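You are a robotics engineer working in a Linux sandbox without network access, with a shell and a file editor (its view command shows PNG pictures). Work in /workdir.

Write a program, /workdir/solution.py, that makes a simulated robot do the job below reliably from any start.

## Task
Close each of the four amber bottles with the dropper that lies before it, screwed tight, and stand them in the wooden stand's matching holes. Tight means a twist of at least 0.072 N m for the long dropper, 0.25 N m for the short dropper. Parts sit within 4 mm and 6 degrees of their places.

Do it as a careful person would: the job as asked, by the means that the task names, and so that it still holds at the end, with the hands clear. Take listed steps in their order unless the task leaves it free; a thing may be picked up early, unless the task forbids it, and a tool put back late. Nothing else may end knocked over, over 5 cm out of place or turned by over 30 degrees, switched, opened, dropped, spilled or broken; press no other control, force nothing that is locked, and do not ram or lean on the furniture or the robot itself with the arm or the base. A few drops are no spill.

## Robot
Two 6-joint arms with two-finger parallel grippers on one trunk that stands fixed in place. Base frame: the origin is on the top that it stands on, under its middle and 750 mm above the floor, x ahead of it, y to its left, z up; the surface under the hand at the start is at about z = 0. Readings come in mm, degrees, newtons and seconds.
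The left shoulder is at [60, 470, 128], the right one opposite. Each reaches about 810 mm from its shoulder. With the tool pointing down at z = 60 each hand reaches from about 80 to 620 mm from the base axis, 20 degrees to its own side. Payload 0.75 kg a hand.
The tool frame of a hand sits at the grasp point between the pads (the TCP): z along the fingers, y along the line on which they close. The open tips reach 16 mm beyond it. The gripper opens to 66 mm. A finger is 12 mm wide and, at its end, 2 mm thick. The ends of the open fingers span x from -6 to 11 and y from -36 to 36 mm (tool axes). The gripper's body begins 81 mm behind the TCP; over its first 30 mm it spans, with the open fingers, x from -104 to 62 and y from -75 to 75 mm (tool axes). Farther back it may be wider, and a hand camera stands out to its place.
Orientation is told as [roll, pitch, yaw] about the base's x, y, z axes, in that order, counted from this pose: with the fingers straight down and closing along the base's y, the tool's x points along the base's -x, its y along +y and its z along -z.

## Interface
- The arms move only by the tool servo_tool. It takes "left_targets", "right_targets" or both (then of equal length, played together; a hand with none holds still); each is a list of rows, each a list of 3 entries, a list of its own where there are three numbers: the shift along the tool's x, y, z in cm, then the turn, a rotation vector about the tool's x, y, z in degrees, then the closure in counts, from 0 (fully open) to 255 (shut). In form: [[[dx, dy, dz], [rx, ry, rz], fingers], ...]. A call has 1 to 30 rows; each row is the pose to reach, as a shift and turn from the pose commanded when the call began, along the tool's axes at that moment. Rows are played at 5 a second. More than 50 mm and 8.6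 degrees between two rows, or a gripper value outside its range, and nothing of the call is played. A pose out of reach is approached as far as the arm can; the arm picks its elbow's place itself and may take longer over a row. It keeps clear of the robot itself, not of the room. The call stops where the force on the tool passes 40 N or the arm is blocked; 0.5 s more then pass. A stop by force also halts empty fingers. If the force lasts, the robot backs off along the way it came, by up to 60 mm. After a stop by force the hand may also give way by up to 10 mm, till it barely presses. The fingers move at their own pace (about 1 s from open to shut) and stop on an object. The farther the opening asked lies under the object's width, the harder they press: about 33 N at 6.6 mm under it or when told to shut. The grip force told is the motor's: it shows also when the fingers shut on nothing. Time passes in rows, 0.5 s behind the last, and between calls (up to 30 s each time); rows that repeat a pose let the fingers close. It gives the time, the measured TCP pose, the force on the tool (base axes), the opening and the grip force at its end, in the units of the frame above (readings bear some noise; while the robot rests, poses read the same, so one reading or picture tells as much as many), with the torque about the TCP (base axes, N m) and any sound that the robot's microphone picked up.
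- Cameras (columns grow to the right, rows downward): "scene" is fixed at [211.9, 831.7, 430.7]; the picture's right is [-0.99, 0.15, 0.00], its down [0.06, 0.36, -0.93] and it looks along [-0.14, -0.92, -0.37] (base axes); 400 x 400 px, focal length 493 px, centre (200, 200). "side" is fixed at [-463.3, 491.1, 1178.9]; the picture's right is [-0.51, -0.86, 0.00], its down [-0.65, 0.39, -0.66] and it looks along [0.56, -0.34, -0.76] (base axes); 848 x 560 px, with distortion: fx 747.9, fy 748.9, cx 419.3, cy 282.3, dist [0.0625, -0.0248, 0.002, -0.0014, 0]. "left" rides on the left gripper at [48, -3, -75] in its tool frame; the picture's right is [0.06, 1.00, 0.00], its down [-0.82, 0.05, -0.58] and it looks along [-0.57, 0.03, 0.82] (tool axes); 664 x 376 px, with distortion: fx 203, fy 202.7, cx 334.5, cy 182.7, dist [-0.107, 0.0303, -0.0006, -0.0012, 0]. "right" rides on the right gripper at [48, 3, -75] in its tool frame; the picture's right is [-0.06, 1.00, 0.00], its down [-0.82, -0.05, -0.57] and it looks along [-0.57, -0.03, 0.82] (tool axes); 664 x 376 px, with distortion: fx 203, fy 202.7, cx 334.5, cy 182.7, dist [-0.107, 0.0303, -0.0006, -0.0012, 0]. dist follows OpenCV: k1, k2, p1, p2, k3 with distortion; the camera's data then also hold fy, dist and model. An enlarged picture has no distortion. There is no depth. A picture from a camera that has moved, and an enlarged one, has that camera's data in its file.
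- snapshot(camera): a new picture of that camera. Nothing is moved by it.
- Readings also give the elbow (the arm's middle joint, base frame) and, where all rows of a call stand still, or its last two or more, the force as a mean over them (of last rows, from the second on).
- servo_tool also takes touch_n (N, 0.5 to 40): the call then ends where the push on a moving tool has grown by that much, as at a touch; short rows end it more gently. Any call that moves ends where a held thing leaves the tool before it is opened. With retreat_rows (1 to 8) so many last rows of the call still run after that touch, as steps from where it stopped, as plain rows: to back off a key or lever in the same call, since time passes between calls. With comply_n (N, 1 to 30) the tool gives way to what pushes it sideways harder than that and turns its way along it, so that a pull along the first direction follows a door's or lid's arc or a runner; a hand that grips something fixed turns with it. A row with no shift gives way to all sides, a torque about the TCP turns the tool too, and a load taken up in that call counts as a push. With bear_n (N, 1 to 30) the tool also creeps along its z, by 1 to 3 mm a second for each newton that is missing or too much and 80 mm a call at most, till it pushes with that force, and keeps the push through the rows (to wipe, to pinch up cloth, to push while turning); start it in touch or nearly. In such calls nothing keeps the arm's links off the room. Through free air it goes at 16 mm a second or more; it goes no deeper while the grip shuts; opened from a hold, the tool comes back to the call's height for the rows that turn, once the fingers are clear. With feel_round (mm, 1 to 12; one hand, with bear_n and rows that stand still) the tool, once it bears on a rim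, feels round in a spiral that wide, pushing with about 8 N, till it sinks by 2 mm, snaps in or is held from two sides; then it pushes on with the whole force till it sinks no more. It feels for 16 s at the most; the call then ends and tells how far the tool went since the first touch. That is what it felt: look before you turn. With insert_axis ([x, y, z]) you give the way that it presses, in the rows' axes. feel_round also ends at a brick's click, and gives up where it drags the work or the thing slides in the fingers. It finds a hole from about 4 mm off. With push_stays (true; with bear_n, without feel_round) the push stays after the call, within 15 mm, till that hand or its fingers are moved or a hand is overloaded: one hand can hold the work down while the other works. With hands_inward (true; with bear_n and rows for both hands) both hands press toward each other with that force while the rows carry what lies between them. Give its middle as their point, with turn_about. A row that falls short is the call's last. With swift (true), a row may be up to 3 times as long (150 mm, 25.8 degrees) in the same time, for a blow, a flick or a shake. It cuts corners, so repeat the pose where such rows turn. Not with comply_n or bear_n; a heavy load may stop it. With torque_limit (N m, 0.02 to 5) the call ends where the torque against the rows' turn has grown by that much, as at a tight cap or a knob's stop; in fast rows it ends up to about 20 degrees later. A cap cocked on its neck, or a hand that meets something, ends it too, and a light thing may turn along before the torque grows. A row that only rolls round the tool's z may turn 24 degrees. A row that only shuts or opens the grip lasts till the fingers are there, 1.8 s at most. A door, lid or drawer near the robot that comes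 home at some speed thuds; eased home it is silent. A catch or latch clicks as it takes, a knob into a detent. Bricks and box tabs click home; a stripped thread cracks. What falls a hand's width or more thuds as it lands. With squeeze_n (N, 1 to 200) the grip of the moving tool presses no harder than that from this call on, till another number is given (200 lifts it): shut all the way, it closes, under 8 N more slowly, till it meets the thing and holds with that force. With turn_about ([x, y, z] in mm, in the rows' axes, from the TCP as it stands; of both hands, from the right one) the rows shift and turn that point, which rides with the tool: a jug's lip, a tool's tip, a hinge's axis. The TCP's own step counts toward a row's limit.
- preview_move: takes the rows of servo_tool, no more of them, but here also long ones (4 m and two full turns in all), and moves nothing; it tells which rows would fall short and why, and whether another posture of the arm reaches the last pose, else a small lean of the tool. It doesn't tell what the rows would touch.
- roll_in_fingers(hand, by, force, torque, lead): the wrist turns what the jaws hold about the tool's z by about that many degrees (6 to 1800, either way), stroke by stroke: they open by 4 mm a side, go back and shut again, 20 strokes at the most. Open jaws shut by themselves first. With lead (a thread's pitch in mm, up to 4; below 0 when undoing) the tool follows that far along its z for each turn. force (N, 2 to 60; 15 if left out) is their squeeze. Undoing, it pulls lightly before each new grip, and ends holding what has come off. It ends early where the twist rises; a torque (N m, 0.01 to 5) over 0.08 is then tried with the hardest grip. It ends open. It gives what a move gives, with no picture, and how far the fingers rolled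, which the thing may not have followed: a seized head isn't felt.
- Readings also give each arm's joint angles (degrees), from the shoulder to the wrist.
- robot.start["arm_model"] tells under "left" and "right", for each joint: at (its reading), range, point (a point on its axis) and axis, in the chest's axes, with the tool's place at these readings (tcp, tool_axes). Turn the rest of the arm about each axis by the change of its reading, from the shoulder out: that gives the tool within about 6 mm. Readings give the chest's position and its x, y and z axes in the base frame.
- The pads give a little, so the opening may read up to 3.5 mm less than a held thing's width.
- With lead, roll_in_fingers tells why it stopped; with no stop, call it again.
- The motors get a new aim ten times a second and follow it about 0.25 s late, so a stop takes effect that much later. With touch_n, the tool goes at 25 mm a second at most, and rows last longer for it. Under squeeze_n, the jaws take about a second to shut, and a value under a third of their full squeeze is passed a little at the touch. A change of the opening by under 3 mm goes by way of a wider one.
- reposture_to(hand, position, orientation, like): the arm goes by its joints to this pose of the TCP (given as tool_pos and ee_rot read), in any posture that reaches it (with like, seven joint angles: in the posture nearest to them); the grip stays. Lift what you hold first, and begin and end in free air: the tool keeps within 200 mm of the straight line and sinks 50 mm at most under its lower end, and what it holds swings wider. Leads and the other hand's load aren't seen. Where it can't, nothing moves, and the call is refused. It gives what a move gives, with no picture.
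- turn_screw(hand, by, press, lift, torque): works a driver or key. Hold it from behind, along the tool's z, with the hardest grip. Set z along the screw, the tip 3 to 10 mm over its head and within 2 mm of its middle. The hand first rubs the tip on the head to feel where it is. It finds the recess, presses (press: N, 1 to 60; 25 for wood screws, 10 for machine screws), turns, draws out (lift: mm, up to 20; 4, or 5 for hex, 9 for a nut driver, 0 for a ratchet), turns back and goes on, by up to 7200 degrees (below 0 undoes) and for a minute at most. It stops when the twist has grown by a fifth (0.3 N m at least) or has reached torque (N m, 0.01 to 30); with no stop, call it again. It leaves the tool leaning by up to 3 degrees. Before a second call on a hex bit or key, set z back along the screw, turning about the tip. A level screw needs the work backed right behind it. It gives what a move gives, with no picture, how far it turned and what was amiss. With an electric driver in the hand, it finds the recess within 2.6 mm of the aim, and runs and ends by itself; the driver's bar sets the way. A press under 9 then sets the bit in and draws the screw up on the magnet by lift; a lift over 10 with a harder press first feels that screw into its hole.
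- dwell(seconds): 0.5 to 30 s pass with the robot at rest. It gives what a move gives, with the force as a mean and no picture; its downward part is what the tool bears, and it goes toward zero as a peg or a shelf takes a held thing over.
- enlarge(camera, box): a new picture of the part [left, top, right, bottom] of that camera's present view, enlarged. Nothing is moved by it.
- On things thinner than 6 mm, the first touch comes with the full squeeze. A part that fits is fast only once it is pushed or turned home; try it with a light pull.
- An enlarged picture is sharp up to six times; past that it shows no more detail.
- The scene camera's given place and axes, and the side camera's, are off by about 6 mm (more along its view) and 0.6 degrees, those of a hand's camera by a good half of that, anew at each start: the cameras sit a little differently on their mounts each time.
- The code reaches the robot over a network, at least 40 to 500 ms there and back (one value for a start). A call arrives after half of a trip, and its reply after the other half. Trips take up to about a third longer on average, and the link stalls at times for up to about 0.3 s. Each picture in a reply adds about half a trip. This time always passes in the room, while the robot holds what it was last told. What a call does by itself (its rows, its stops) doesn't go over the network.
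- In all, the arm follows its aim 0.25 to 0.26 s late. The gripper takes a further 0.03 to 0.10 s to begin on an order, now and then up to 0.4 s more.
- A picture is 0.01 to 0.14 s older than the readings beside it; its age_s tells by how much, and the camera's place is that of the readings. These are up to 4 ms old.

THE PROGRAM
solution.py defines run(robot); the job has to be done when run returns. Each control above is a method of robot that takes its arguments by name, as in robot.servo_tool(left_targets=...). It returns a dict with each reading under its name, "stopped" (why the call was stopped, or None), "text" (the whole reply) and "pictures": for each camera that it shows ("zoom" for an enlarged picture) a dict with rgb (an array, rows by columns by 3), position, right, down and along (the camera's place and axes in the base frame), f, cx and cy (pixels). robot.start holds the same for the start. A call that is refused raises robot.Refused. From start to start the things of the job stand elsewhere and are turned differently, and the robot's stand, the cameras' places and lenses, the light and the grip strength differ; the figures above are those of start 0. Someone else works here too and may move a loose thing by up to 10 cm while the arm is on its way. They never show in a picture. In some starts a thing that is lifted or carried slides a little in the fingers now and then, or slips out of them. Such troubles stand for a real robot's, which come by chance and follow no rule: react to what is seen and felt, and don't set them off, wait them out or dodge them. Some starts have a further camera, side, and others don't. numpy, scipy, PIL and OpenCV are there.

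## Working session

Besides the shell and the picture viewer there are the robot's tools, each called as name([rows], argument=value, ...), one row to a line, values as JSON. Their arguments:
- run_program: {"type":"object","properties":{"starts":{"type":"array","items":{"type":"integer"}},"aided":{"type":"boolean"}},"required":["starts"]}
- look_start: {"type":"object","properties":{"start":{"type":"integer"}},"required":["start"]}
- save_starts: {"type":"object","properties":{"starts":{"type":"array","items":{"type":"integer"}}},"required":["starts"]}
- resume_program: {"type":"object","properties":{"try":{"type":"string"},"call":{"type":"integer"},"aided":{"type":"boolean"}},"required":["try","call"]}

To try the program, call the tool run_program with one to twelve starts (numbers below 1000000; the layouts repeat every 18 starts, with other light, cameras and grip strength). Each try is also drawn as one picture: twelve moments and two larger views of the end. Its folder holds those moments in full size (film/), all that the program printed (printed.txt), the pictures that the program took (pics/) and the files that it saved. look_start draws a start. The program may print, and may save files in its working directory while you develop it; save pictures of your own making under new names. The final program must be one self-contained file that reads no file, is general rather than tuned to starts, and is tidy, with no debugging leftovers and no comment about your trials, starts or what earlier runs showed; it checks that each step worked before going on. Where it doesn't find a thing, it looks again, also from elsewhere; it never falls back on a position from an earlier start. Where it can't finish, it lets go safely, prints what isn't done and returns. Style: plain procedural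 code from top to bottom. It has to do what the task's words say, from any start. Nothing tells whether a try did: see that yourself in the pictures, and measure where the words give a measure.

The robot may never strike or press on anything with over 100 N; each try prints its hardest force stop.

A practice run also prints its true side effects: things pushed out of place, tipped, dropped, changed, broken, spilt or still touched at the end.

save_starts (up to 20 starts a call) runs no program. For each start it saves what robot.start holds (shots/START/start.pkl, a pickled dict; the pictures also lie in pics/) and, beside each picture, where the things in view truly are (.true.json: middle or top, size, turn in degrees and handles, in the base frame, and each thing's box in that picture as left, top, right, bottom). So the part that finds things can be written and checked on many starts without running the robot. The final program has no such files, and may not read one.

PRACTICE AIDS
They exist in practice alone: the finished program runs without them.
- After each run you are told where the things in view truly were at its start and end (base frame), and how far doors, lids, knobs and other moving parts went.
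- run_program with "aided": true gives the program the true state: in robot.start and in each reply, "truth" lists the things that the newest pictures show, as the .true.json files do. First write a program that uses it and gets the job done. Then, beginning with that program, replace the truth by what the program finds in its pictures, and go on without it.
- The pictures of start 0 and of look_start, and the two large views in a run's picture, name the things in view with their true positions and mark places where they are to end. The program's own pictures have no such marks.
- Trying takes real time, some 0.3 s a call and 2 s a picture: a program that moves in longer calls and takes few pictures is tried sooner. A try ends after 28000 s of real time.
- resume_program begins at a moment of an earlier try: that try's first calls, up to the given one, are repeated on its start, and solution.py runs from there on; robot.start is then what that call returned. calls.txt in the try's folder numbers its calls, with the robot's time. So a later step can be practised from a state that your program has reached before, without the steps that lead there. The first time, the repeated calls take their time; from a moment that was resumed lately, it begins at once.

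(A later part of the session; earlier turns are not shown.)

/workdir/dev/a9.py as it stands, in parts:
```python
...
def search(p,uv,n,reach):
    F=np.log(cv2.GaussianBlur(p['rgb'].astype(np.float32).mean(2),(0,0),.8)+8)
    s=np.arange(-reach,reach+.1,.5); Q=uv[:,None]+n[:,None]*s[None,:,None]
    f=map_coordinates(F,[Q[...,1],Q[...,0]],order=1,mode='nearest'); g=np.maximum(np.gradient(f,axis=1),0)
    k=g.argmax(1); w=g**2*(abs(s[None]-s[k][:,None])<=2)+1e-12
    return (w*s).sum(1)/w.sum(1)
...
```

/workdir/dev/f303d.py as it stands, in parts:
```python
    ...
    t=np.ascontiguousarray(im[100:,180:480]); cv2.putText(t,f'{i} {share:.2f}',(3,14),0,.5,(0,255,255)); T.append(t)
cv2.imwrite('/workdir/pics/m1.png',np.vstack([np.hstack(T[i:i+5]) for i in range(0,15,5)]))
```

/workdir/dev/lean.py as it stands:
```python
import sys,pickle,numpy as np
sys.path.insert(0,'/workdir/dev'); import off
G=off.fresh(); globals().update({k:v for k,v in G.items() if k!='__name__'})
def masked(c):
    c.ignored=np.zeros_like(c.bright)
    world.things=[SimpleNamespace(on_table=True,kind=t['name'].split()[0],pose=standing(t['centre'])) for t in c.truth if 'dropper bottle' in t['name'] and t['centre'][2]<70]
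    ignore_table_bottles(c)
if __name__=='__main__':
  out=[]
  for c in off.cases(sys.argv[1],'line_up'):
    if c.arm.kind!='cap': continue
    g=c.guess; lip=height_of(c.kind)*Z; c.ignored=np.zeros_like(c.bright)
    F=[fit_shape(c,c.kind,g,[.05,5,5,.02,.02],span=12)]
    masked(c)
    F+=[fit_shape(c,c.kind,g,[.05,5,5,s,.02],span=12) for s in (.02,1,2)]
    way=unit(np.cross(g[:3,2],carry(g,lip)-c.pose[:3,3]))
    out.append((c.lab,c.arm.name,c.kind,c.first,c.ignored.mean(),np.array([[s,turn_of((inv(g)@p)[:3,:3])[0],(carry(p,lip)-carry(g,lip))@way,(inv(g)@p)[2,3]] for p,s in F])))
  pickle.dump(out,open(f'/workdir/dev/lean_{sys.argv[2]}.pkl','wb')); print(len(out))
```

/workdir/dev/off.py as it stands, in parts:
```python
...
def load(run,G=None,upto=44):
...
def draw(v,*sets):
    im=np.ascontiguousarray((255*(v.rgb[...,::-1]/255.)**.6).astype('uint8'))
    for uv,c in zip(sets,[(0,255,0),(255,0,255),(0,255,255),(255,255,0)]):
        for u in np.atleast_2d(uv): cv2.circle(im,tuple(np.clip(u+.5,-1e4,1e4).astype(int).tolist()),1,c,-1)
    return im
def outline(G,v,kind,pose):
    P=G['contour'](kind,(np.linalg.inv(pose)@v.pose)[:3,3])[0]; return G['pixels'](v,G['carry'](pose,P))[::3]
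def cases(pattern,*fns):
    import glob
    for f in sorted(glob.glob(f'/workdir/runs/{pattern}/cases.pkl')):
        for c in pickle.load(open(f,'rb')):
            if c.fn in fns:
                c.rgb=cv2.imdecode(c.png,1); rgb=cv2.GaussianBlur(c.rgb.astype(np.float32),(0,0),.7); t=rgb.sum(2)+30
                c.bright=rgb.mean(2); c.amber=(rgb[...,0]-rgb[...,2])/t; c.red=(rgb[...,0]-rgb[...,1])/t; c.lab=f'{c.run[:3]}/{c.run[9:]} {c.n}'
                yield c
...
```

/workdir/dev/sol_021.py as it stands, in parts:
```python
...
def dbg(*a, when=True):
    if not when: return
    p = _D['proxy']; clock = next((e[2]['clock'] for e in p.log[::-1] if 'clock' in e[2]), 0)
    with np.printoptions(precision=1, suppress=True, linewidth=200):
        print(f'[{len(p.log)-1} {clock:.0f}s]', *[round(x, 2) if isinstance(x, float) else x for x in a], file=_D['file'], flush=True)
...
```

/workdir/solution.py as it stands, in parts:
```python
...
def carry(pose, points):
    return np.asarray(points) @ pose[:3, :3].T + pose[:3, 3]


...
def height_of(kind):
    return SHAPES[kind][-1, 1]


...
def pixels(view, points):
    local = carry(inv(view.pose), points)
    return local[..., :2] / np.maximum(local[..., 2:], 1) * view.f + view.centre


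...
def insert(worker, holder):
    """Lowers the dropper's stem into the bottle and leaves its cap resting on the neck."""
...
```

```bash
cd /workdir && python3 - <<'EOF'
import pickle,numpy as np,collections
np.set_printoptions(precision=1,suppress=True,linewidth=220)
R=pickle.load(open('dev/pecks.pkl','rb'))
S=collections.defaultdict(list)
for r in R: S[r['seq']].append(r)
for s,v in S.items():
    if len(v)>1:
        print(v[0]['run'],v[0]['worker'],v[0]['kind'])
        for r in v: print('    ',r['aside'],r['gap'],r['true'],r['xy'],r['tilt'],'over',r['over']-v[0]['over'],'at',r['at']-v[0]['over'])
EOF
```

```text
021_start230 left large
     [0. 0.] -4.33 -0.6 [-2.  1.] (2, 2) over [0. 0. 0.] at [-0.6 -0.2 -9.1]
     [2.8 0. ] -14.08 -10.6 [-1.  0.] (3, 2) over [ 2.2  0.  -1.8] at [  1.9   1.3 -18.2]
021_start230 right squat
     [0. 0.] -1.9 -0.1 [-1.  1.] (1, 2) over [0. 0. 0.] at [ 0.1  0.9 -6.9]
     [2.8 0. ] -1.65 -0.1 [2. 0.] (1, 2) over [ 2.8 -1.  -1.5] at [ 2.   0.2 -6.7]
     [0. 0.] -10.68 -10.1 [-1. -1.] (2, 2) over [ 0.7 -0.2 -0.9] at [ -0.4  -0.5 -16.1]
021_start303 right squat
     [0. 0.] -0.13 -0.1 [0. 0.] (1, 1) over [0. 0. 0.] at [-0.6  0.2 -4.8]
     [2.8 0. ] 0.17 -0.1 [2. 0.] (2, 2) over [ 3.  -0.6 -1. ] at [ 2.9 -0.7 -4.5]
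     [0. 0.] -9.13 -9.1 [-1. -1.] (1, 1) over [ 0.3  0.1 -1.2] at [  0.2  -1.  -13.8]
021_start309 left large
     [0. 0.] -6.93 -9.6 [0. 0.] (1, 1) over [0. 0. 0.] at [  0.4  -0.9 -11.7]
     [2.8 0. ] 1.94 -0.6 [2. 1.] (1, 1) over [3.2 0.3 0.2] at [ 2.5 -0.8 -2.7]
     [0. 0.] -7.82 -9.6 [0. 1.] (2, 2) over [ 0.4  0.6 -0.7] at [  0.4  -0.9 -12.6]
021_start309 left slim
     [0. 0.] 1.05 0.4 [0. 2.] (3, 1) over [0. 0. 0.] at [ 0.6 -1.  -2.4]
     [2.8 0. ] -0.97 -2.6 [1. 2.] (3, 1) over [-0.2  0.2  0.9] at [-0.5 -0.9 -4.5]
     [0. 0.] 0.94 0.4 [0. 2.] (2, 2) over [-0.4  0.6  0.2] at [-0.8  0.4 -2.6]
     [-1.8  0. ] 0.77 -0.6 [-2.  3.] (1, 2) over [-3.4 -0.3 -1.2] at [-3.4  0.3 -2.8]
     [0.  1.8] 0.76 -0.6 [-1.  4.] (2, 2) over [-2.5  1.2 -0.6] at [-2.4  1.7 -2.9]
     [-0.  -1.8] 0.23 -0.6 [-3.  2.] (2, 2) over [-4.2 -1.3  0.4] at [-4.6 -1.2 -3.3]
     [1.5 0. ] -8.62 -9.6 [0. 1.] (2, 2) over [-1.3 -0.3 -1.1] at [ -1.6  -0.5 -12.3]
021_start321 left large
     [0. 0.] -2.49 -0.6 [-1. -1.] (1, 2) over [0. 0. 0.] at [-0.9 -1.4 -9.3]
     [2.8 0. ] -2.54 -0.6 [ 2. -1.] (1, 2) over [ 1.7 -1.4 -3.1] at [ 2.1 -0.3 -9.4]
     [0. 0.] -11.79 -9.6 [-1.  1.] (2, 2) over [-0.9 -1.1 -2. ] at [ -0.3   0.6 -19.1]
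021_start321 right squat
     [0. 0.] -0.59 -1.1 [0. 0.] (2, 1) over [0. 0. 0.] at [ 0.3  0.7 -4.8]
     [2.8 0. ] -0.68 0.9 [1. 1.] (2, 1) over [ 2.5 -1.2 -0.9] at [ 1.6 -0.4 -4.9]
     [0. 0.] -0.41 -0.1 [1. 2.] (2, 1) over [1.1 0.1 0. ] at [ 1.3  0.6 -4.6]
     [-1.8  0. ] -0.81 -0.1 [-1.  1.] (2, 1) over [-1.4  0.2  1.1] at [-1.8  0.7 -5. ]
     [0.  1.8] -0.58 -0.1 [0. 2.] (2, 1) over [-0.4  0.8 -0.4] at [-0.2  1.1 -4.8]
     [-0.  -1.8] -9.9 -9.1 [ 0. -1.] (2, 2) over [ 0.2 -2.1 -0.3] at [  0.4  -1.7 -14.1]
021_start322 left slim
     [0. 0.] -4.4 -1.6 [-2.  1.] (3, 2) over [0. 0. 0.] at [ -0.8  -0.7 -11.1]
     [2.8 0. ] -3.8 0.4 [2. 1.] (3, 3) over [ 2.1 -0.5 -3. ] at [  3.   -0.6 -10.4]
     [0. 0.] -13.13 -9.6 [0. 1.] (3, 3) over [-0.1  0.6 -3.4] at [  1.    0.6 -19.7]
021_start322 right squat
     [0. 0.] -1.0 -0.1 [-1.  1.] (2, 2) over [0. 0. 0.] at [-1.   0.1 -4.3]
     [2.8 0. ] -0.68 0.9 [2. 0.] (2, 2) over [ 1.8  0.1 -0.7] at [ 1.9 -0.3 -3.9]
     [0. 0.] -0.78 -0.1 [1. 2.] (2, 2) over [1.2 0.6 1.7] at [ 0.8  0.5 -4. ]
     [-1.8  0. ] -0.82 -0.1 [0. 2.] (2, 2) over [-0.6 -0.   0.6] at [-0.8  1.1 -4. ]
     [0.  1.8] -0.81 -0.1 [-1.  2.] (2, 2) over [ 0.   1.3 -0.4] at [-1.2  0.8 -4. ]
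     [-0.  -1.8] -9.91 -9.1 [ 0. -1.] (2, 2) over [ 0.4 -2.1  1.2] at [ -0.2  -1.2 -12.9]
021_start322 right squat
     [0. 0.] -2.92 -0.1 [0. 2.] (1, 1) over [0. 0. 0.] at [ 0.6  0.4 -5.8]
     [2.8 0. ] -2.76 -0.1 [2. 1.] (1, 1) over [2.  0.4 0.9] at [ 1.8  0.5 -5.5]
     [0. 0.] -2.83 -0.1 [1. 2.] (1, 1) over [ 0.  -0.3 -0.4] at [ 0.4  0.8 -5.6]
     [-1.8  0. ] -2.86 -0.1 [-2.  2.] (1, 1) over [-1.4  0.2  0.8] at [-1.   0.8 -5.6]
     [0.  1.8] -2.86 -0.1 [0. 2.] (1, 1) over [0.7 1.3 0.8] at [-0.1  1.3 -5.6]
     [-0.  -1.8] -11.99 -9.1 [ 0. -1.] (1, 1) over [ 1.1 -1.7  0.3] at [ -0.2  -1.2 -14.5]
021_start324 left squat
     [0. 0.] -9.37 -9.1 [-1.  0.] (2, 2) over [0. 0. 0.] at [  0.2   0.1 -13.9]
     [2.8 0. ] -0.43 -0.1 [2. 1.] (2, 2) over [ 2.6  0.7 -0.4] at [ 2.7  0.  -4.8]
     [0. 0.] -9.51 -9.1 [0. 1.] (2, 2) over [-0.4  1.1 -1.6] at [  0.2   0.3 -14.1]
021_start327 left large
     [0. 0.] -8.59 -9.6 [0. 1.] (2, 2) over [0. 0. 0.] at [ -0.1  -1.  -11.6]
     [2.8 0. ] -0.31 -0.6 [2. 2.] (1, 2) over [2.7 0.2 0.9] at [ 2.3  0.6 -3.3]
     [0. 0.] -0.6 -1.6 [0. 3.] (2, 2) over [-1.   0.1  0.9] at [ 0.3  0.7 -3.7]
     [-1.8  0. ] -1.28 -1.6 [-3.  2.] (2, 2) over [-2.6 -0.4  1. ] at [-2.9 -0.  -4.3]
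     [0.  1.8] -1.45 -0.6 [1. 4.] (3, 2) over [0.6 1.4 0.5] at [ 0.2  1.8 -4.6]
     [-0.  -1.8] -10.87 -9.6 [0. 1.] (2, 2) over [-0.4 -1.4 -0.3] at [ -0.   -1.6 -14. ]
021_start327 left slim
     [0. 0.] -9.22 -9.6 [0. 1.] (3, 3) over [0. 0. 0.] at [ -1.   -2.4 -14.8]
     [2.8 0. ] 0.15 0.4 [1. 3.] (2, 3) over [ 1.  -0.2 -1.7] at [ 1.4 -0.8 -5.5]
     [0. 0.] -8.6 -9.6 [0. 2.] (3, 3) over [-0.5 -0.2 -1.1] at [ -1.2  -2.4 -14.3]
021_start332 right squat
     [0. 0.] -8.05 -4.1 [0. 0.] (1, 1) over [0. 0. 0.] at [ -0.4  -0.5 -12.4]
     [2.8 0. ] -6.33 -0.1 [2. 1.] (0, 1) over [ 2.8 -0.8  0. ] at [  2.2  -0.  -10.7]
     [0. 0.] -6.34 -1.1 [0. 1.] (1, 1) over [-0.7 -0.4  1.6] at [ -0.7   0.7 -10.8]
     [-1.8  0. ] -6.32 -0.1 [-2.  0.] (1, 1) over [-2.4  0.3 -0.7] at [ -2.4  -0.3 -10.8]
     [0.  1.8] -6.42 -0.1 [-1.  2.] (1, 1) over [-0.6  1.3 -0.4] at [ -1.    0.9 -10.8]
     [-0.  -1.8] -15.59 -9.1 [ 0. -1.] (1, 1) over [-0.1 -1.3 -0.6] at [  0.2  -1.5 -20.1]
021_start332 right squat
     [0. 0.] 0.69 1.9 [-1.  0.] (1, 3) over [0. 0. 0.] at [-0.5  1.1 -3.9]
     [2.8 0. ] 0.81 -1.1 [ 1. -1.] (1, 4) over [ 2.5 -0.5 -3.5] at [ 2.5 -0.2 -3.9]
     [0. 0.] 0.89 -1.1 [-1.  0.] (3, 4) over [ 0.2  0.8 -0.9] at [ 0.   0.7 -4. ]
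     [-1.8  0. ] 0.79 -0.1 [-3.  0.] (2, 4) over [-1.6  0.4 -1.5] at [-1.6  0.2 -4.1]
     [0.  1.8] 0.44 -1.1 [-2.  1.] (3, 4) over [-0.8  1.2 -0.5] at [-0.6  1.5 -4.4]
     [-0.  -1.8] -8.04 -9.1 [-1. -1.] (4, 4) over [-0.1 -2.  -0.9] at [  0.9  -0.3 -12.9]
```

```bash
cd /workdir && cat > dev/bias.py <<'EOF'
import re,glob,sys,numpy as np,collections
np.set_printoptions(precision=2,suppress=True,linewidth=200)
for pat in (['runs/01[4579]_*'],['runs/021_*']) if len(sys.argv)<2 else ([sys.argv[1]],):
    D=collections.defaultdict(list)
    for f in sorted(glob.glob(pat[0]+'/dbg.txt')):
        for l in open(f):
            if ' stem ' in l and ('left' in l or 'right' in l): w='left' if 'left' in l else 'right'
            if '=====' in l: kind=l.split()[-1]
            m=re.search(r'<gap (\S+) xy \[(.*?)\]',l)
            if not m: continue
            xy=np.array(m[2].split(),float)
            if 'line up' in l: over=None; look=xy
            if 'over lip' in l and over is None: over=xy
            if 'touched' in l: last=xy
            if 'released' in l: D[w,kind].append(np.r_[over-last,last])
    for k,v in sorted(D.items()): print(pat,k,len(v),'aim-seated',np.mean(v,0)[:2],'sd',np.std(v,0)[:2],'seated',np.mean(v,0)[2:])
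EOF
python3 dev/bias.py; for b in 021_start322 021_start321 021_start332 021_start327; do echo $b sol_021.py; done | OMP_NUM_THREADS=1 timeout 500 xargs -P 2 -L1 python3 -W ignore dev/grab.py 2>&1 | tail; cat > dev/lean3.py <<'EOF'
import sys; sys.path.insert(0,'/workdir/dev')
from lean import *
T=[]; seen=set()
for c in off.cases('021_*','line_up'):
    if c.arm.kind!='cap' or c.first or c.lab in seen or c.kind=='large': continue
    seen.add(c.lab); p1,s1=c.got
    a=np.arange(0,6.3,.15)
    ring=pixels(c,carry(p1,np.c_[8*np.cos(a),8*np.sin(a),np.full(len(a),height_of(c.kind))]))
    stem=np.vstack([pixels(c,carry(c.arm.held,[[0,s*3.1,-z] for z in range(2,30,2)])) for s in(-1,1)])
    im=off.draw(c,np.vstack([off.outline(G,c,c.kind,p1)]),ring,np.vstack([stem,off.outline(G,c,'cap',c.arm.held)]))
    t=np.ascontiguousarray(cv2.resize(im[:,195:465],None,fx=1.25,fy=1.25)); cv2.putText(t,f'{c.lab} {c.arm.name} {s1:.2f}',(3,14),0,.5,(0,255,255)); T.append(t)
T=T[:12]
while len(T)%4: T.append(T[0]*0)
cv2.imwrite('/workdir/pics/m1.png',np.vstack([np.hstack(T[i:i+4]) for i in range(0,len(T),4)]))
EOF
python3 -W ignore dev/lean3.py
```

```text
['runs/01[4579]_*'] ('left', 'large') 48 aim-seated [-0.85  0.17] sd [0.82 0.96] seated [-0.17  0.52]
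['runs/01[4579]_*'] ('left', 'slim') 47 aim-seated [-0.49 -0.17] sd [0.71 0.93] seated [-0.21  0.32]
['runs/01[4579]_*'] ('left', 'squat') 37 aim-seated [-0.3  -0.08] sd [0.69 0.78] seated [-0.11  0.41]
['runs/01[4579]_*'] ('right', 'squat') 57 aim-seated [-0.39  0.84] sd [0.74 1.04] seated [-0.28 -0.6 ]
['runs/021_*'] ('left', 'large') 12 aim-seated [-0.83  0.  ] sd [0.8 1. ] seated [-0.25  0.5 ]
['runs/021_*'] ('left', 'slim') 12 aim-seated [-0.17  0.17] sd [0.99 0.9 ] seated [-0.33  0.58]
['runs/021_*'] ('left', 'squat') 9 aim-seated [-0.44  0.  ] sd [0.5  1.25] seated [-0.22  0.56]
['runs/021_*'] ('right', 'squat') 15 aim-seated [-0.33  0.87] sd [0.87 1.26] seated [-0.27 -0.8 ]
021_start322 153
021_start321 153
021_start332 158
021_start327 151Traceback (most recent call last):
  File "/workdir/dev/lean3.py", line 14, in <module>
    cv2.imwrite('/workdir/pics/m1.png',np.vstack([np.hstack(T[i:i+4]) for i in range(0,len(T),4)]))
                                       ~~~~~~~~~^^^^^^^^^^^^^^^^^^^^^^^^^^^^^^^^^^^^^^^^^^^^^^^^^^
    return _nx.concatenate(arrs, 0, dtype=dtype, casting=casting)
           ~~~~~~~~~~~~~~~^^^^^^^^^^^^^^^^^^^^^^^^^^^^^^^^^^^^^^^
ValueError: need at least one array to concatenate
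```

View /workdir/pics/m1.png

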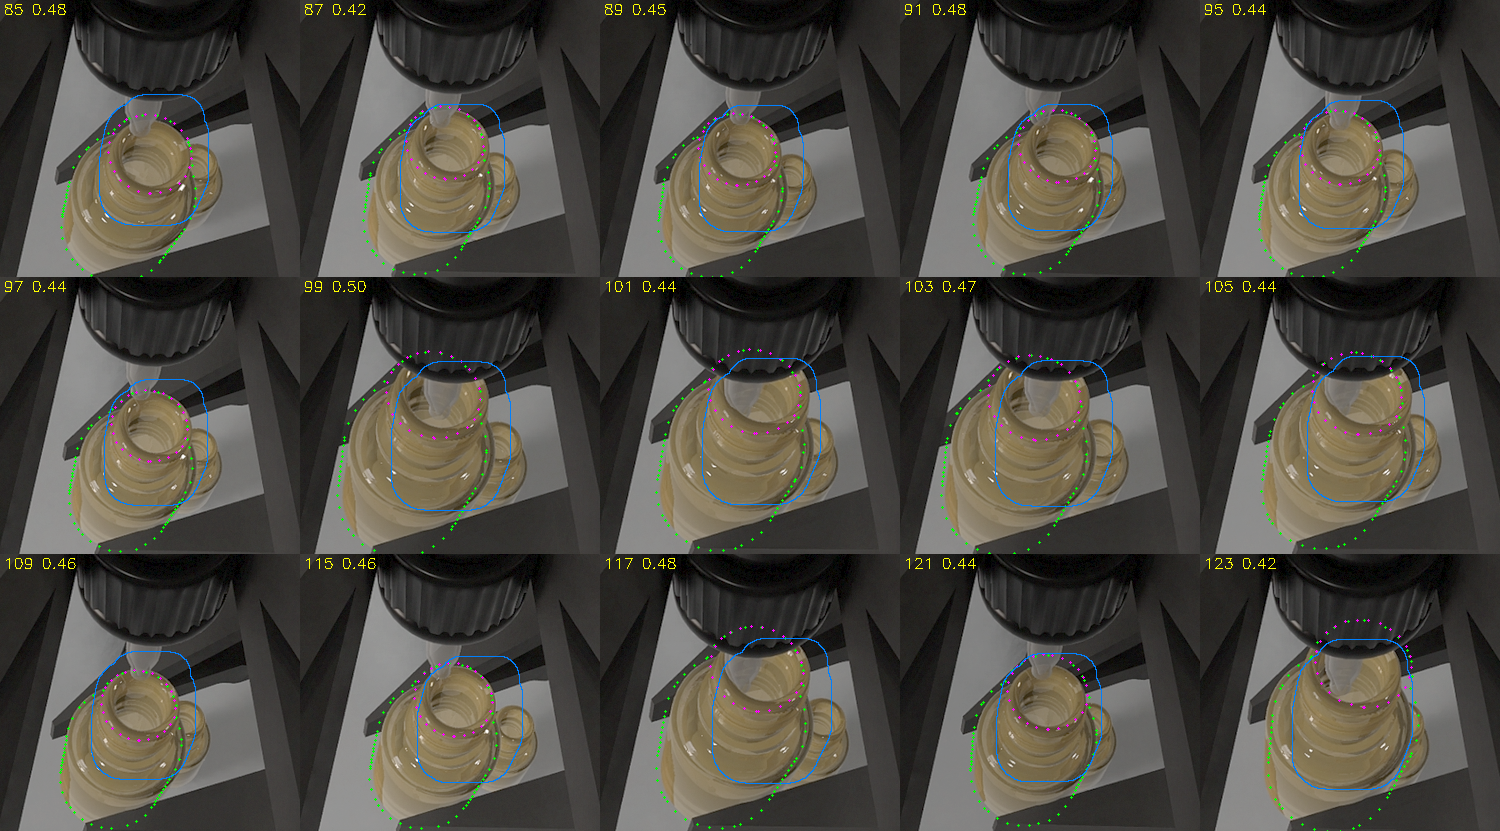

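```bash
cd /workdir && cmp solution.py dev/sol_022.py && wc solution.py && grep -n "ASIDES" solution.py src/*.py
```

```text
 1625  9310 73825 solution.py
solution.py:1203:ASIDES = [radius * turn(angle * Z)[:, 0] for radius, angle in (
solution.py:1311:    for aside in ASIDES:
solution.py:1482:    for aside in ASIDES[:1] + ASIDES[2:]:
src/p5.py:9:ASIDES = [radius * turn(angle * Z)[:, 0] for radius, angle in (
src/p5.py:120:    for aside in ASIDES:
src/p5.py:300:    for aside in ASIDES[:1] + ASIDES[2:]:
```

```bash
cd /workdir && sed -n 1,420p solution.py
```

```text
"""Closes four dropper bottles and stands them in their wooden stand.

Two hands cannot both reach a small bottle on the table, so each one is closed in the air: the
worker hand gives it to the holder hand, fetches the dropper, sets it in and screws it tight.
Poses are 4x4 matrices in the base frame; lengths are in mm and angles in degrees.
"""
from types import SimpleNamespace

import cv2
import numpy as np
from numpy.linalg import inv, norm
from scipy.ndimage import gaussian_filter1d, map_coordinates
from scipy.optimize import least_squares
from scipy.spatial.transform import Rotation

X, Y, Z = np.eye(3)
DOWN = np.diag([-1.0, 1.0, -1.0])

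# The arm. Joints: waist, shoulder, elbow, forearm roll, wrist, hand roll.
UPPER_ARM, FOREARM, HAND = 305.9, 300.0, 199.7
LOWEST = np.array([-170, -85, 12, -168, 20, -170])
HIGHEST = np.array([170, 76, 150, 168, 122, 170])
SLACK = np.array([0.1, 0.5, 0.35, 0.11, 0.11, 0.14])  # how far friction keeps a joint behind its aim
OPEN, TIPS = 66.0, 16.0

world = SimpleNamespace()


class Trouble(Exception):
    """A step did not work."""


# ---------------------------------------------------------------- geometry

def unit(vectors):
    return vectors / (norm(vectors, axis=-1, keepdims=True) + 1e-12)


def turn(vector):
    return cv2.Rodrigues(np.radians(np.array(vector, float)))[0]


def turn_of(axes):
    return Rotation.from_matrix(axes).as_rotvec(degrees=True)


def frame(place, axes=np.eye(3)):
    pose = np.eye(4)
    pose[:3, :3], pose[:3, 3] = axes, place
    return pose


def carry(pose, points):
    return np.asarray(points) @ pose[:3, :3].T + pose[:3, 3]


def raised(pose, height):
    return frame(height * Z) @ pose


def bearing(vector):
    return np.degrees(np.arctan2(vector[1], vector[0]))


def angle_between(a, b):
    return np.degrees(np.arctan2(norm(np.cross(a, b)), a @ b))


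def pointing(azimuth, pitch=90, roll=0):
    """Tool axes that point along an azimuth, `pitch` below the horizontal."""
    return turn(azimuth * Z) @ turn((90 + pitch) * Y) @ turn(roll * Z)


def forward(arm, q):
    """The TCP's pose at joint angles q."""
    waist, forearm = turn(q[0] * Z), turn((q[1] + q[2]) * Y)
    wrist = arm.shoulder + waist @ (UPPER_ARM * turn(q[1] * Y)[:, 2] + FOREARM * forearm[:, 2])
    axes = waist @ forearm @ turn(q[3] * Z) @ turn(q[4] * Y) @ turn(q[5] * Z)
    return frame(wrist + HAND * axes[:, 2], axes)


def joints_for(arm, pose):
    """The joint angles of a pose, with the elbow up and the wrist bent forward."""
    wrist = pose[:3, 3] - HAND * pose[:3, 2] - arm.shoulder
    cosine = (wrist @ wrist - UPPER_ARM ** 2 - FOREARM ** 2) / (2 * UPPER_ARM * FOREARM)
    elbow = np.arccos(np.clip(cosine, -1, 1))
    shoulder = (np.arctan2(norm(wrist[:2]), wrist[2])
                - np.arctan2(FOREARM * np.sin(elbow), UPPER_ARM + FOREARM * np.cos(elbow)))
    rest = (turn(bearing(wrist) * Z) @ turn(np.degrees(shoulder + elbow) * Y)).T @ pose[:3, :3]
    return np.array([bearing(wrist), np.degrees(shoulder), np.degrees(elbow), bearing(rest[:, 2]),
                     angle_between(rest[:, 2], Z), bearing([-rest[2, 0], rest[2, 1]])])


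def within_reach(arm, pose, margin=0):
    q = joints_for(arm, pose) - arm.offset
    return bool(np.all((q > LOWEST + margin) & (q < HIGHEST - margin)))


# ---------------------------------------------------------------- moving

def note(reply):
    """Keeps the readings of a reply."""
    for arm in world.arms:
        axes = Rotation.from_euler('xyz', reply[arm.name + '_ee_rot'], degrees=True).as_matrix()
        arm.read = joints_for(arm, frame(reply[arm.name + '_tool_pos'], axes @ DOWN))
        arm.width = reply[arm.name + '_gripper_width']
    return reply


def as_rows(arm, steps):
    """The robot's form of a list of (shift, turn) steps."""
    return {arm.name + '_targets': [[(np.array(shift) / 10).tolist(), np.array(swivel, float).tolist(), arm.grip]
                                    for shift, swivel in steps]}


def servo(arm, steps, **options):
    """Plays steps of (shift, turn) from the pose commanded last. Checks that nothing held was lost."""
    reply = note(world.robot.servo_tool(**as_rows(arm, steps), **options))
    if reply['stopped']:
        arm.side = np.zeros(6)
    for hand in world.arms:
        if hand.load and hand.width < 5:
            lost, hand.load = hand.load, None
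            lost.pose, lost.missing = tool(hand) @ hand.hold, other(hand).load is not lost
            if lost.missing and lost.dropper and not lost.tight:
                lost.dropper.missing, lost.dropper = True, None
            raise Trouble(f'the {hand.name} hand lost the {lost.name}')
    return reply


def other(arm):
    return world.arms[arm is world.arms[0]]


def tool(arm):
    """Where the TCP truly is: the readings, corrected by the calibration."""
    return forward(arm, arm.read + arm.offset)


def steps_between(a, b, stride):
    shift, swivel = norm(b[:3, 3] - a[:3, 3]), norm(turn_of(a[:3, :3].T @ b[:3, :3]))
    return int(max(shift / stride, swivel / 7.5)) + 1


def play(arm, path):
    """Leads the arm through a list of joint angles, aiming each joint ahead by its slack."""
    while path:
        q, side = arm.read, arm.side
        aim = q + SLACK * side
        back, rows = inv(forward(arm, aim)), []
        while path and len(rows) < 22:
            goal, path = path[0] - arm.offset, path[1:]
            side = np.clip(side + (goal - q) / 0.04, -1, 1)
            q, last, aim = goal, aim, goal + SLACK * side
            count = steps_between(forward(arm, last), forward(arm, aim), 45)
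            for between in np.linspace(last, aim, count + 1)[1:]:
                step = back @ forward(arm, between)
                rows.append((step[:3, 3], turn_of(step[:3, :3])))
        arm.side = side
        if servo(arm, rows + rows[-1:] * (0 if path else 2))['stopped']:
            raise Trouble(f'the {arm.name} arm was stopped')


def glide(arm, pose, stride=30):
    """Moves the TCP along a straight line, `stride` mm a row. Tells how far short of the pose it ends."""
    start = tool(arm)
    shift, swivel = pose[:3, 3] - start[:3, 3], turn_of(pose[:3, :3] @ start[:3, :3].T)
    parts = np.linspace(0, 1, steps_between(start, pose, stride) + 1)[1:]
    poses = [frame(start[:3, 3] + part * shift, turn(part * swivel) @ start[:3, :3]) for part in parts]
    play(arm, [joints_for(arm, between) for between in poses])
    return norm(tool(arm)[:3, 3] - pose[:3, 3])


def joint_path(arm, start, end):
    count = 1
    while True:
        path = list(np.linspace(start, end, count + 1))
        poses = [forward(arm, q) for q in path]
        if all(steps_between(a, b, 36) == 1 for a, b in zip(poses, poses[1:])):
            return path[1:]
        count += 1 + count // 8


def swing(arm, *poses):
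    """Moves through free air joint by joint, by way of the given poses."""
    stops = [arm.read + arm.offset] + [joints_for(arm, pose) for pose in poses]
    play(arm, [q for a, b in zip(stops, stops[1:]) for q in joint_path(arm, a, b)])
    if norm(tool(arm)[:3, 3] - poses[-1][:3, 3]) > 20:
        raise Trouble(f'the {arm.name} arm was held up on its way')


def allowed(arm, *poses):
    """Whether the robot would let the hand pass through the poses, or hold it off its own body."""
    stops = [arm.read] + [joints_for(arm, pose) - arm.offset for pose in poses]
    steps = [inv(forward(arm, arm.read)) @ forward(arm, q)
             for a, b in zip(stops, stops[1:]) for q in np.linspace(a, b, 6)[1:]]
    reply = world.robot.preview_move(**as_rows(arm, [(step[:3, 3], turn_of(step[:3, :3])) for step in steps]))
    return 'fall short' not in reply['text']


def settle(arm, pose, tolerance=1.0):
    """Works off what friction has left of a move in free air."""
    for _ in range(3):
        error = inv(tool(arm)) @ pose
        if norm(error[:3, 3]) < tolerance and norm(turn_of(error[:3, :3])) < 0.6 * tolerance:
            return
        glide(arm, pose)


def touch_down(arm, pose, level, lowest=-np.inf):
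    """Lowers the hand from a pose in short steps till its load bears on something, then eases off.

    `level` tells how high the load is, and `lowest` where that is low enough. Gives the last level.
    """
    levels = [level()]
    while len(levels) < 3 or (levels[-2] - levels[-1] > 2.5 and levels[-1] > lowest and len(levels) < 11):
        if len(levels) > 2:
            pose = tool(arm)
        glide(arm, raised(pose, tool(arm)[2, 3] - pose[2, 3] - 6), stride=4)
        levels.append(level())
    glide(arm, raised(tool(arm), max(10 - levels[-3] + levels[-1], 0)), stride=4)
    return levels[-1]


def roll(arm, angle, pace=23, press=0, **options):
    """Rolls the hand to an angle of its last joint, `pace` degrees a row, pressed `press` mm ahead."""
    parts = np.linspace(0, angle - arm.read[5], int(abs(angle - arm.read[5]) / pace) + 2)
    return servo(arm, [(press * Z, part * Z) for part in parts], **options)


def fingers(arm, opening, squeeze=200):
    """Sets the fingers' opening; 0 shuts them on what is between them."""
    arm.grip = max(int(round(255 * (1 - opening / OPEN))), 0)
    servo(arm, np.zeros((2, 2, 3)), squeeze_n=squeeze)


# ---------------------------------------------------------------- shapes

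def bottle_outline(radius, height, heel, shoulder_height, shoulder_width):
    """Radius over height of a dropper bottle, from its foot to its lip."""
    arc = np.radians(np.linspace(0, 90, 5))
    foot = np.c_[radius - heel + heel * np.sin(arc), heel - heel * np.cos(arc)]
    shoulder = np.c_[radius - shoulder_width + shoulder_width * np.cos(arc),
                     height - 18.3 - shoulder_height + shoulder_height * np.sin(arc)]
    neck = np.array([[9.7, -16.3], [9.7, -14.3], [8.7, -13.3], [8.7, -2.5], [7.9, 0], [0, 0]])
    return np.vstack([[0, 0], foot, shoulder, neck + [0, height]])


# A shape's z is its axis. A bottle starts at its foot, a dropper's cap at the collar's open end.
SHAPES = {
    'large': bottle_outline(21, 111, 4.5, 11, 11),
    'slim': bottle_outline(12.4, 58, 2.5, 4.5, 4),
    'squat': bottle_outline(14, 56.5, 2.5, 6, 5.5),
    'cap': np.array([[0, 0], [9.7, 0], [10.3, 0.7], [10.3, 15.7], [9.7, 16.7], [7.7, 16.9], [7.5, 18.5],
                     [5.05, 19.3], [5.05, 25.5], [5.9, 32], [5.9, 35.5], [5.2, 38], [3, 39.3], [0, 39.6]]),
}
COLLAR = 16.6
RESTING, SCREWED = 9.5, 13  # how far the collar reaches down over the lip
STEM_RADIUS, SHORT_STEM, LONG_STEM = 3.1, 36, 89.5
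# The stand, from the middle of its underside: its half sizes and height, and its holes along x.
STAND = np.array([107, 32, 24])
HOLES = [('large', 75.5, 22.05), ('slim', 23.2, 13.3), ('squat', -27, 15.15), ('squat', -77, 15.15)]
HOLE_FLOOR = 6


def height_of(kind):
    return SHAPES[kind][-1, 1]


def radius_of(kind):
    return SHAPES[kind][:, 0].max()


def contour(kind, eye):
    """Points and normals of a shape's outer contour as seen from `eye`, all in the shape's frame."""
    r, z = SHAPES[kind].T
    length = np.hypot(np.diff(r), np.diff(z))
    out, up = np.diff(z) / length, -np.diff(r) / length
    away, rows = norm(eye[:2]) + 1e-6, []
    for i in range(len(length)):
        cosine = (out[i] * r[i] - up[i] * (eye[2] - z[i])) / (out[i] * away + 1e-9)
        if abs(cosine) < 1:
            count = int(length[i]) + 1
            for part in (np.arange(count) + 0.5) / count:
                rows += [[r[i] + part * (r[i + 1] - r[i]), z[i] + part * (z[i + 1] - z[i]),
                          sign * np.arccos(cosine), out[i], up[i]] for sign in (-1, 1)]
        if i and out[i - 1] * up[i] > up[i - 1] * out[i]:
            for angle in np.linspace(-np.pi, np.pi, int(6.3 * r[i]) + 4, endpoint=False):
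                a, b = (out[k] * (away * np.cos(angle) - r[i]) + up[k] * (eye[2] - z[i]) for k in (i - 1, i))
                if a * b < 0:
                    part = a / (a - b)
                    rows.append([r[i], z[i], angle, out[i - 1] + part * (out[i] - out[i - 1]),
                                 up[i - 1] + part * (up[i] - up[i - 1])])
    radius, height, angle, outward, upward = np.array(rows).T
    angle = angle + np.arctan2(eye[1], eye[0])
    points = np.c_[radius * np.cos(angle), radius * np.sin(angle), height]
    normals = unit(np.c_[outward * np.cos(angle), outward * np.sin(angle), upward])
    rays = ((points + 0.3 * normals)[:, None]
            + unit(points - eye)[:, None] * np.linspace(-z[-1], z[-1], 161)[:, None])
    free = np.all(norm(rays[..., :2], axis=2) >= np.interp(rays[..., 2], z, r, 0, 0), axis=1)
    return points[free], normals[free]


# ---------------------------------------------------------------- pictures

WIDE = [70, 0, 594, 296]
FINGERTIPS = [215, 85, 455, 220]
# How a thing shows from afar: the height of its patch's middle, and the patch's least and greatest area.
PATCHES = {'cap': (8, 300, 1050), 'small': (25, 420, 1750), 'large': (55, 1750, 6500)}


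def camera_frame(picture):
    axes = np.array([picture['right'], picture['down'], picture['along']]).T
    return frame(picture['position'], Rotation.from_matrix(axes).as_matrix())


def look(arm, box):
    """An enlarged picture from a hand's camera, with its brightness and its amber tint."""
    picture = world.robot.enlarge(camera=arm.name, box=[float(edge) for edge in box])['pictures']['zoom']
    arm.read = joints_for(arm, camera_frame(picture) @ inv(arm.told_mount))
    rgb = cv2.GaussianBlur(picture['rgb'].astype(np.float32), (0, 0), 0.7)
    total = rgb.sum(axis=2) + 30
    return SimpleNamespace(arm=arm, read=arm.read, pose=tool(arm) @ arm.mount, f=picture['f'],
                           centre=np.array([picture['cx'], picture['cy']]) - 0.5, bright=rgb.mean(axis=2),
                           amber=(rgb[..., 0] - rgb[..., 2]) / total, red=(rgb[..., 0] - rgb[..., 1]) / total,
                           ignored=np.zeros_like(total))


def look_at(arm, points, margin):
    """A picture enlarged so that it just holds the points and `margin` mm round them."""
    local = carry(inv(tool(arm) @ arm.mount), points)
    local = np.vstack([local + margin * way for way in (X, -X, Y, -Y)])
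    local[:, 2] = np.maximum(local[:, 2], 0.4 * norm(local[:, :2], axis=1))
    spots = cv2.projectPoints(local, np.zeros(3), np.zeros(3), arm.lens, arm.distortion)[0][:, 0]
    half = np.maximum(np.ptp(spots, axis=0) / 2, 32)
    middle = np.clip((spots.min(axis=0) + spots.max(axis=0)) / 2, 0, arm.size)
    return look(arm, np.r_[np.maximum(middle - half, 0), np.minimum(middle + half, arm.size)])


def pixels(view, points):
    local = carry(inv(view.pose), points)
    return local[..., :2] / np.maximum(local[..., 2:], 1) * view.f + view.centre


def on_level(view, spot, height):
    """The point at a given height that a pixel shows."""
    ray = view.pose[:3, :3] @ np.r_[(spot - view.centre) / view.f, 1]
    return view.pose[:3, 3] + ray * (height - view.pose[2, 3]) / min(ray[2], -1e-6)


def sample(image, spots):
    return map_coordinates(image, [spots[..., 1], spots[..., 0]], order=1, mode='nearest')


def in_picture(view, spots, border=3):
    return np.all((spots > border) & (spots < np.array(view.bright.shape[::-1]) - 1 - border), axis=-1)


def cover(view, kind):
    """How much each pixel looks like a cap or like a bottle: about 1 on it and 0 beside it."""
    tint = view.amber - view.arm.table_amber
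    if kind == 'cap':
        return np.clip(1.25 - view.bright / (0.6 * view.arm.table_bright), 0, 1) * np.clip(2.5 - tint / 0.06, 0, 1)
    return np.clip(tint / 0.13, 0, 1) * np.clip(view.bright / (0.15 * view.arm.table_bright) - 1, 0, 1)


def wooden(view):
    """Which pixels are redder than amber glass."""
    tint = view.amber - view.arm.table_amber
    return (tint > 0.08) & (view.red - view.arm.table_red > 0.44 * tint)


def find_edges(image, spots, normals, reach):
    """How far along each normal the image falls most clearly, and by how much."""
    steps = np.arange(-reach - 4, reach + 4.1, 0.5)
    values = sample(image, spots[:, None] + normals[:, None] * steps[:, None])
    fall, steps = values[:, :-14] - values[:, 14:], steps[7:-7]
    slope = np.maximum(-np.gradient(values, axis=1)[:, 7:-7], 0)
    merit = fall * np.sqrt(gaussian_filter1d(slope, 1.5, axis=1)) * np.exp(-0.2 * (steps / reach) ** 2)
    best = merit.argmax(axis=1)
    weights = slope ** 2 * (np.abs(steps - steps[best][:, None]) <= 2) + 1e-12
    return (weights * steps).sum(axis=1) / weights.sum(axis=1), fall[np.arange(len(best)), best]


def robust_fit(misses, spread, start, scale):
    """The parameters that make `misses` small, ignoring outliers; `spread` is their prior about 0."""
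    x = np.array(start, float)
    for width in (4, 4, 2, 2, 2):
        miss = misses(x) / scale
        slopes = np.array([misses(x + step) / scale - miss for step in 0.01 * np.eye(len(x))]).T / 0.01
        weighted = slopes.T / (1 + (miss / width) ** 2) / 9
        x -= np.linalg.solve(weighted @ slopes + np.diag(spread ** -2.0), weighted @ miss + x / spread ** 2)
    return x


def silhouette(view, kind, pose, scale):
    angles = np.linspace(0, 2 * np.pi, 24, endpoint=False)
    rings = [pixels(view, carry(pose, np.c_[r * np.cos(angles), r * np.sin(angles), np.full(24, z)]))
             for r, z in SHAPES[kind]]
    mask = np.zeros(np.round(np.array(view.bright.shape) * scale).astype(int), np.float32)
    for a, b in zip(rings, rings[1:]):
        corners = np.clip(np.vstack([a, b]) * scale * 8, -1e5, 1e5).astype(np.int32)
        cv2.fillConvexPoly(mask, cv2.convexHull(corners), 1.0, shift=3)
    return mask


def ignore_table_bottles(view):
    """Keeps the bottles on the table from being taken for a part of a held one in front of them."""
    for thing in world.things:
        if thing.on_table and thing.kind != 'cap':
            margin = 2 * int(9 * view.f / norm(thing.pose[:3, 3] - view.pose[:3, 3])) + 1
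            mask = cv2.dilate(silhouette(view, thing.kind, thing.pose, 1), np.ones((margin, margin)))
            view.ignored = np.maximum(view.ignored, mask)


def slide_onto(view, kind, pose, span):
    """The shift, up to `span` mm, that lays a shape best over its likeness in the picture; its score."""
    depth = carry(inv(view.pose) @ pose, height_of(kind) / 2 * Z)[2]
    pad = int(span * view.f / max(depth, 30) / 4) + 1
    image = (cover(view, kind) - 0.5) * (1 - view.ignored)
```

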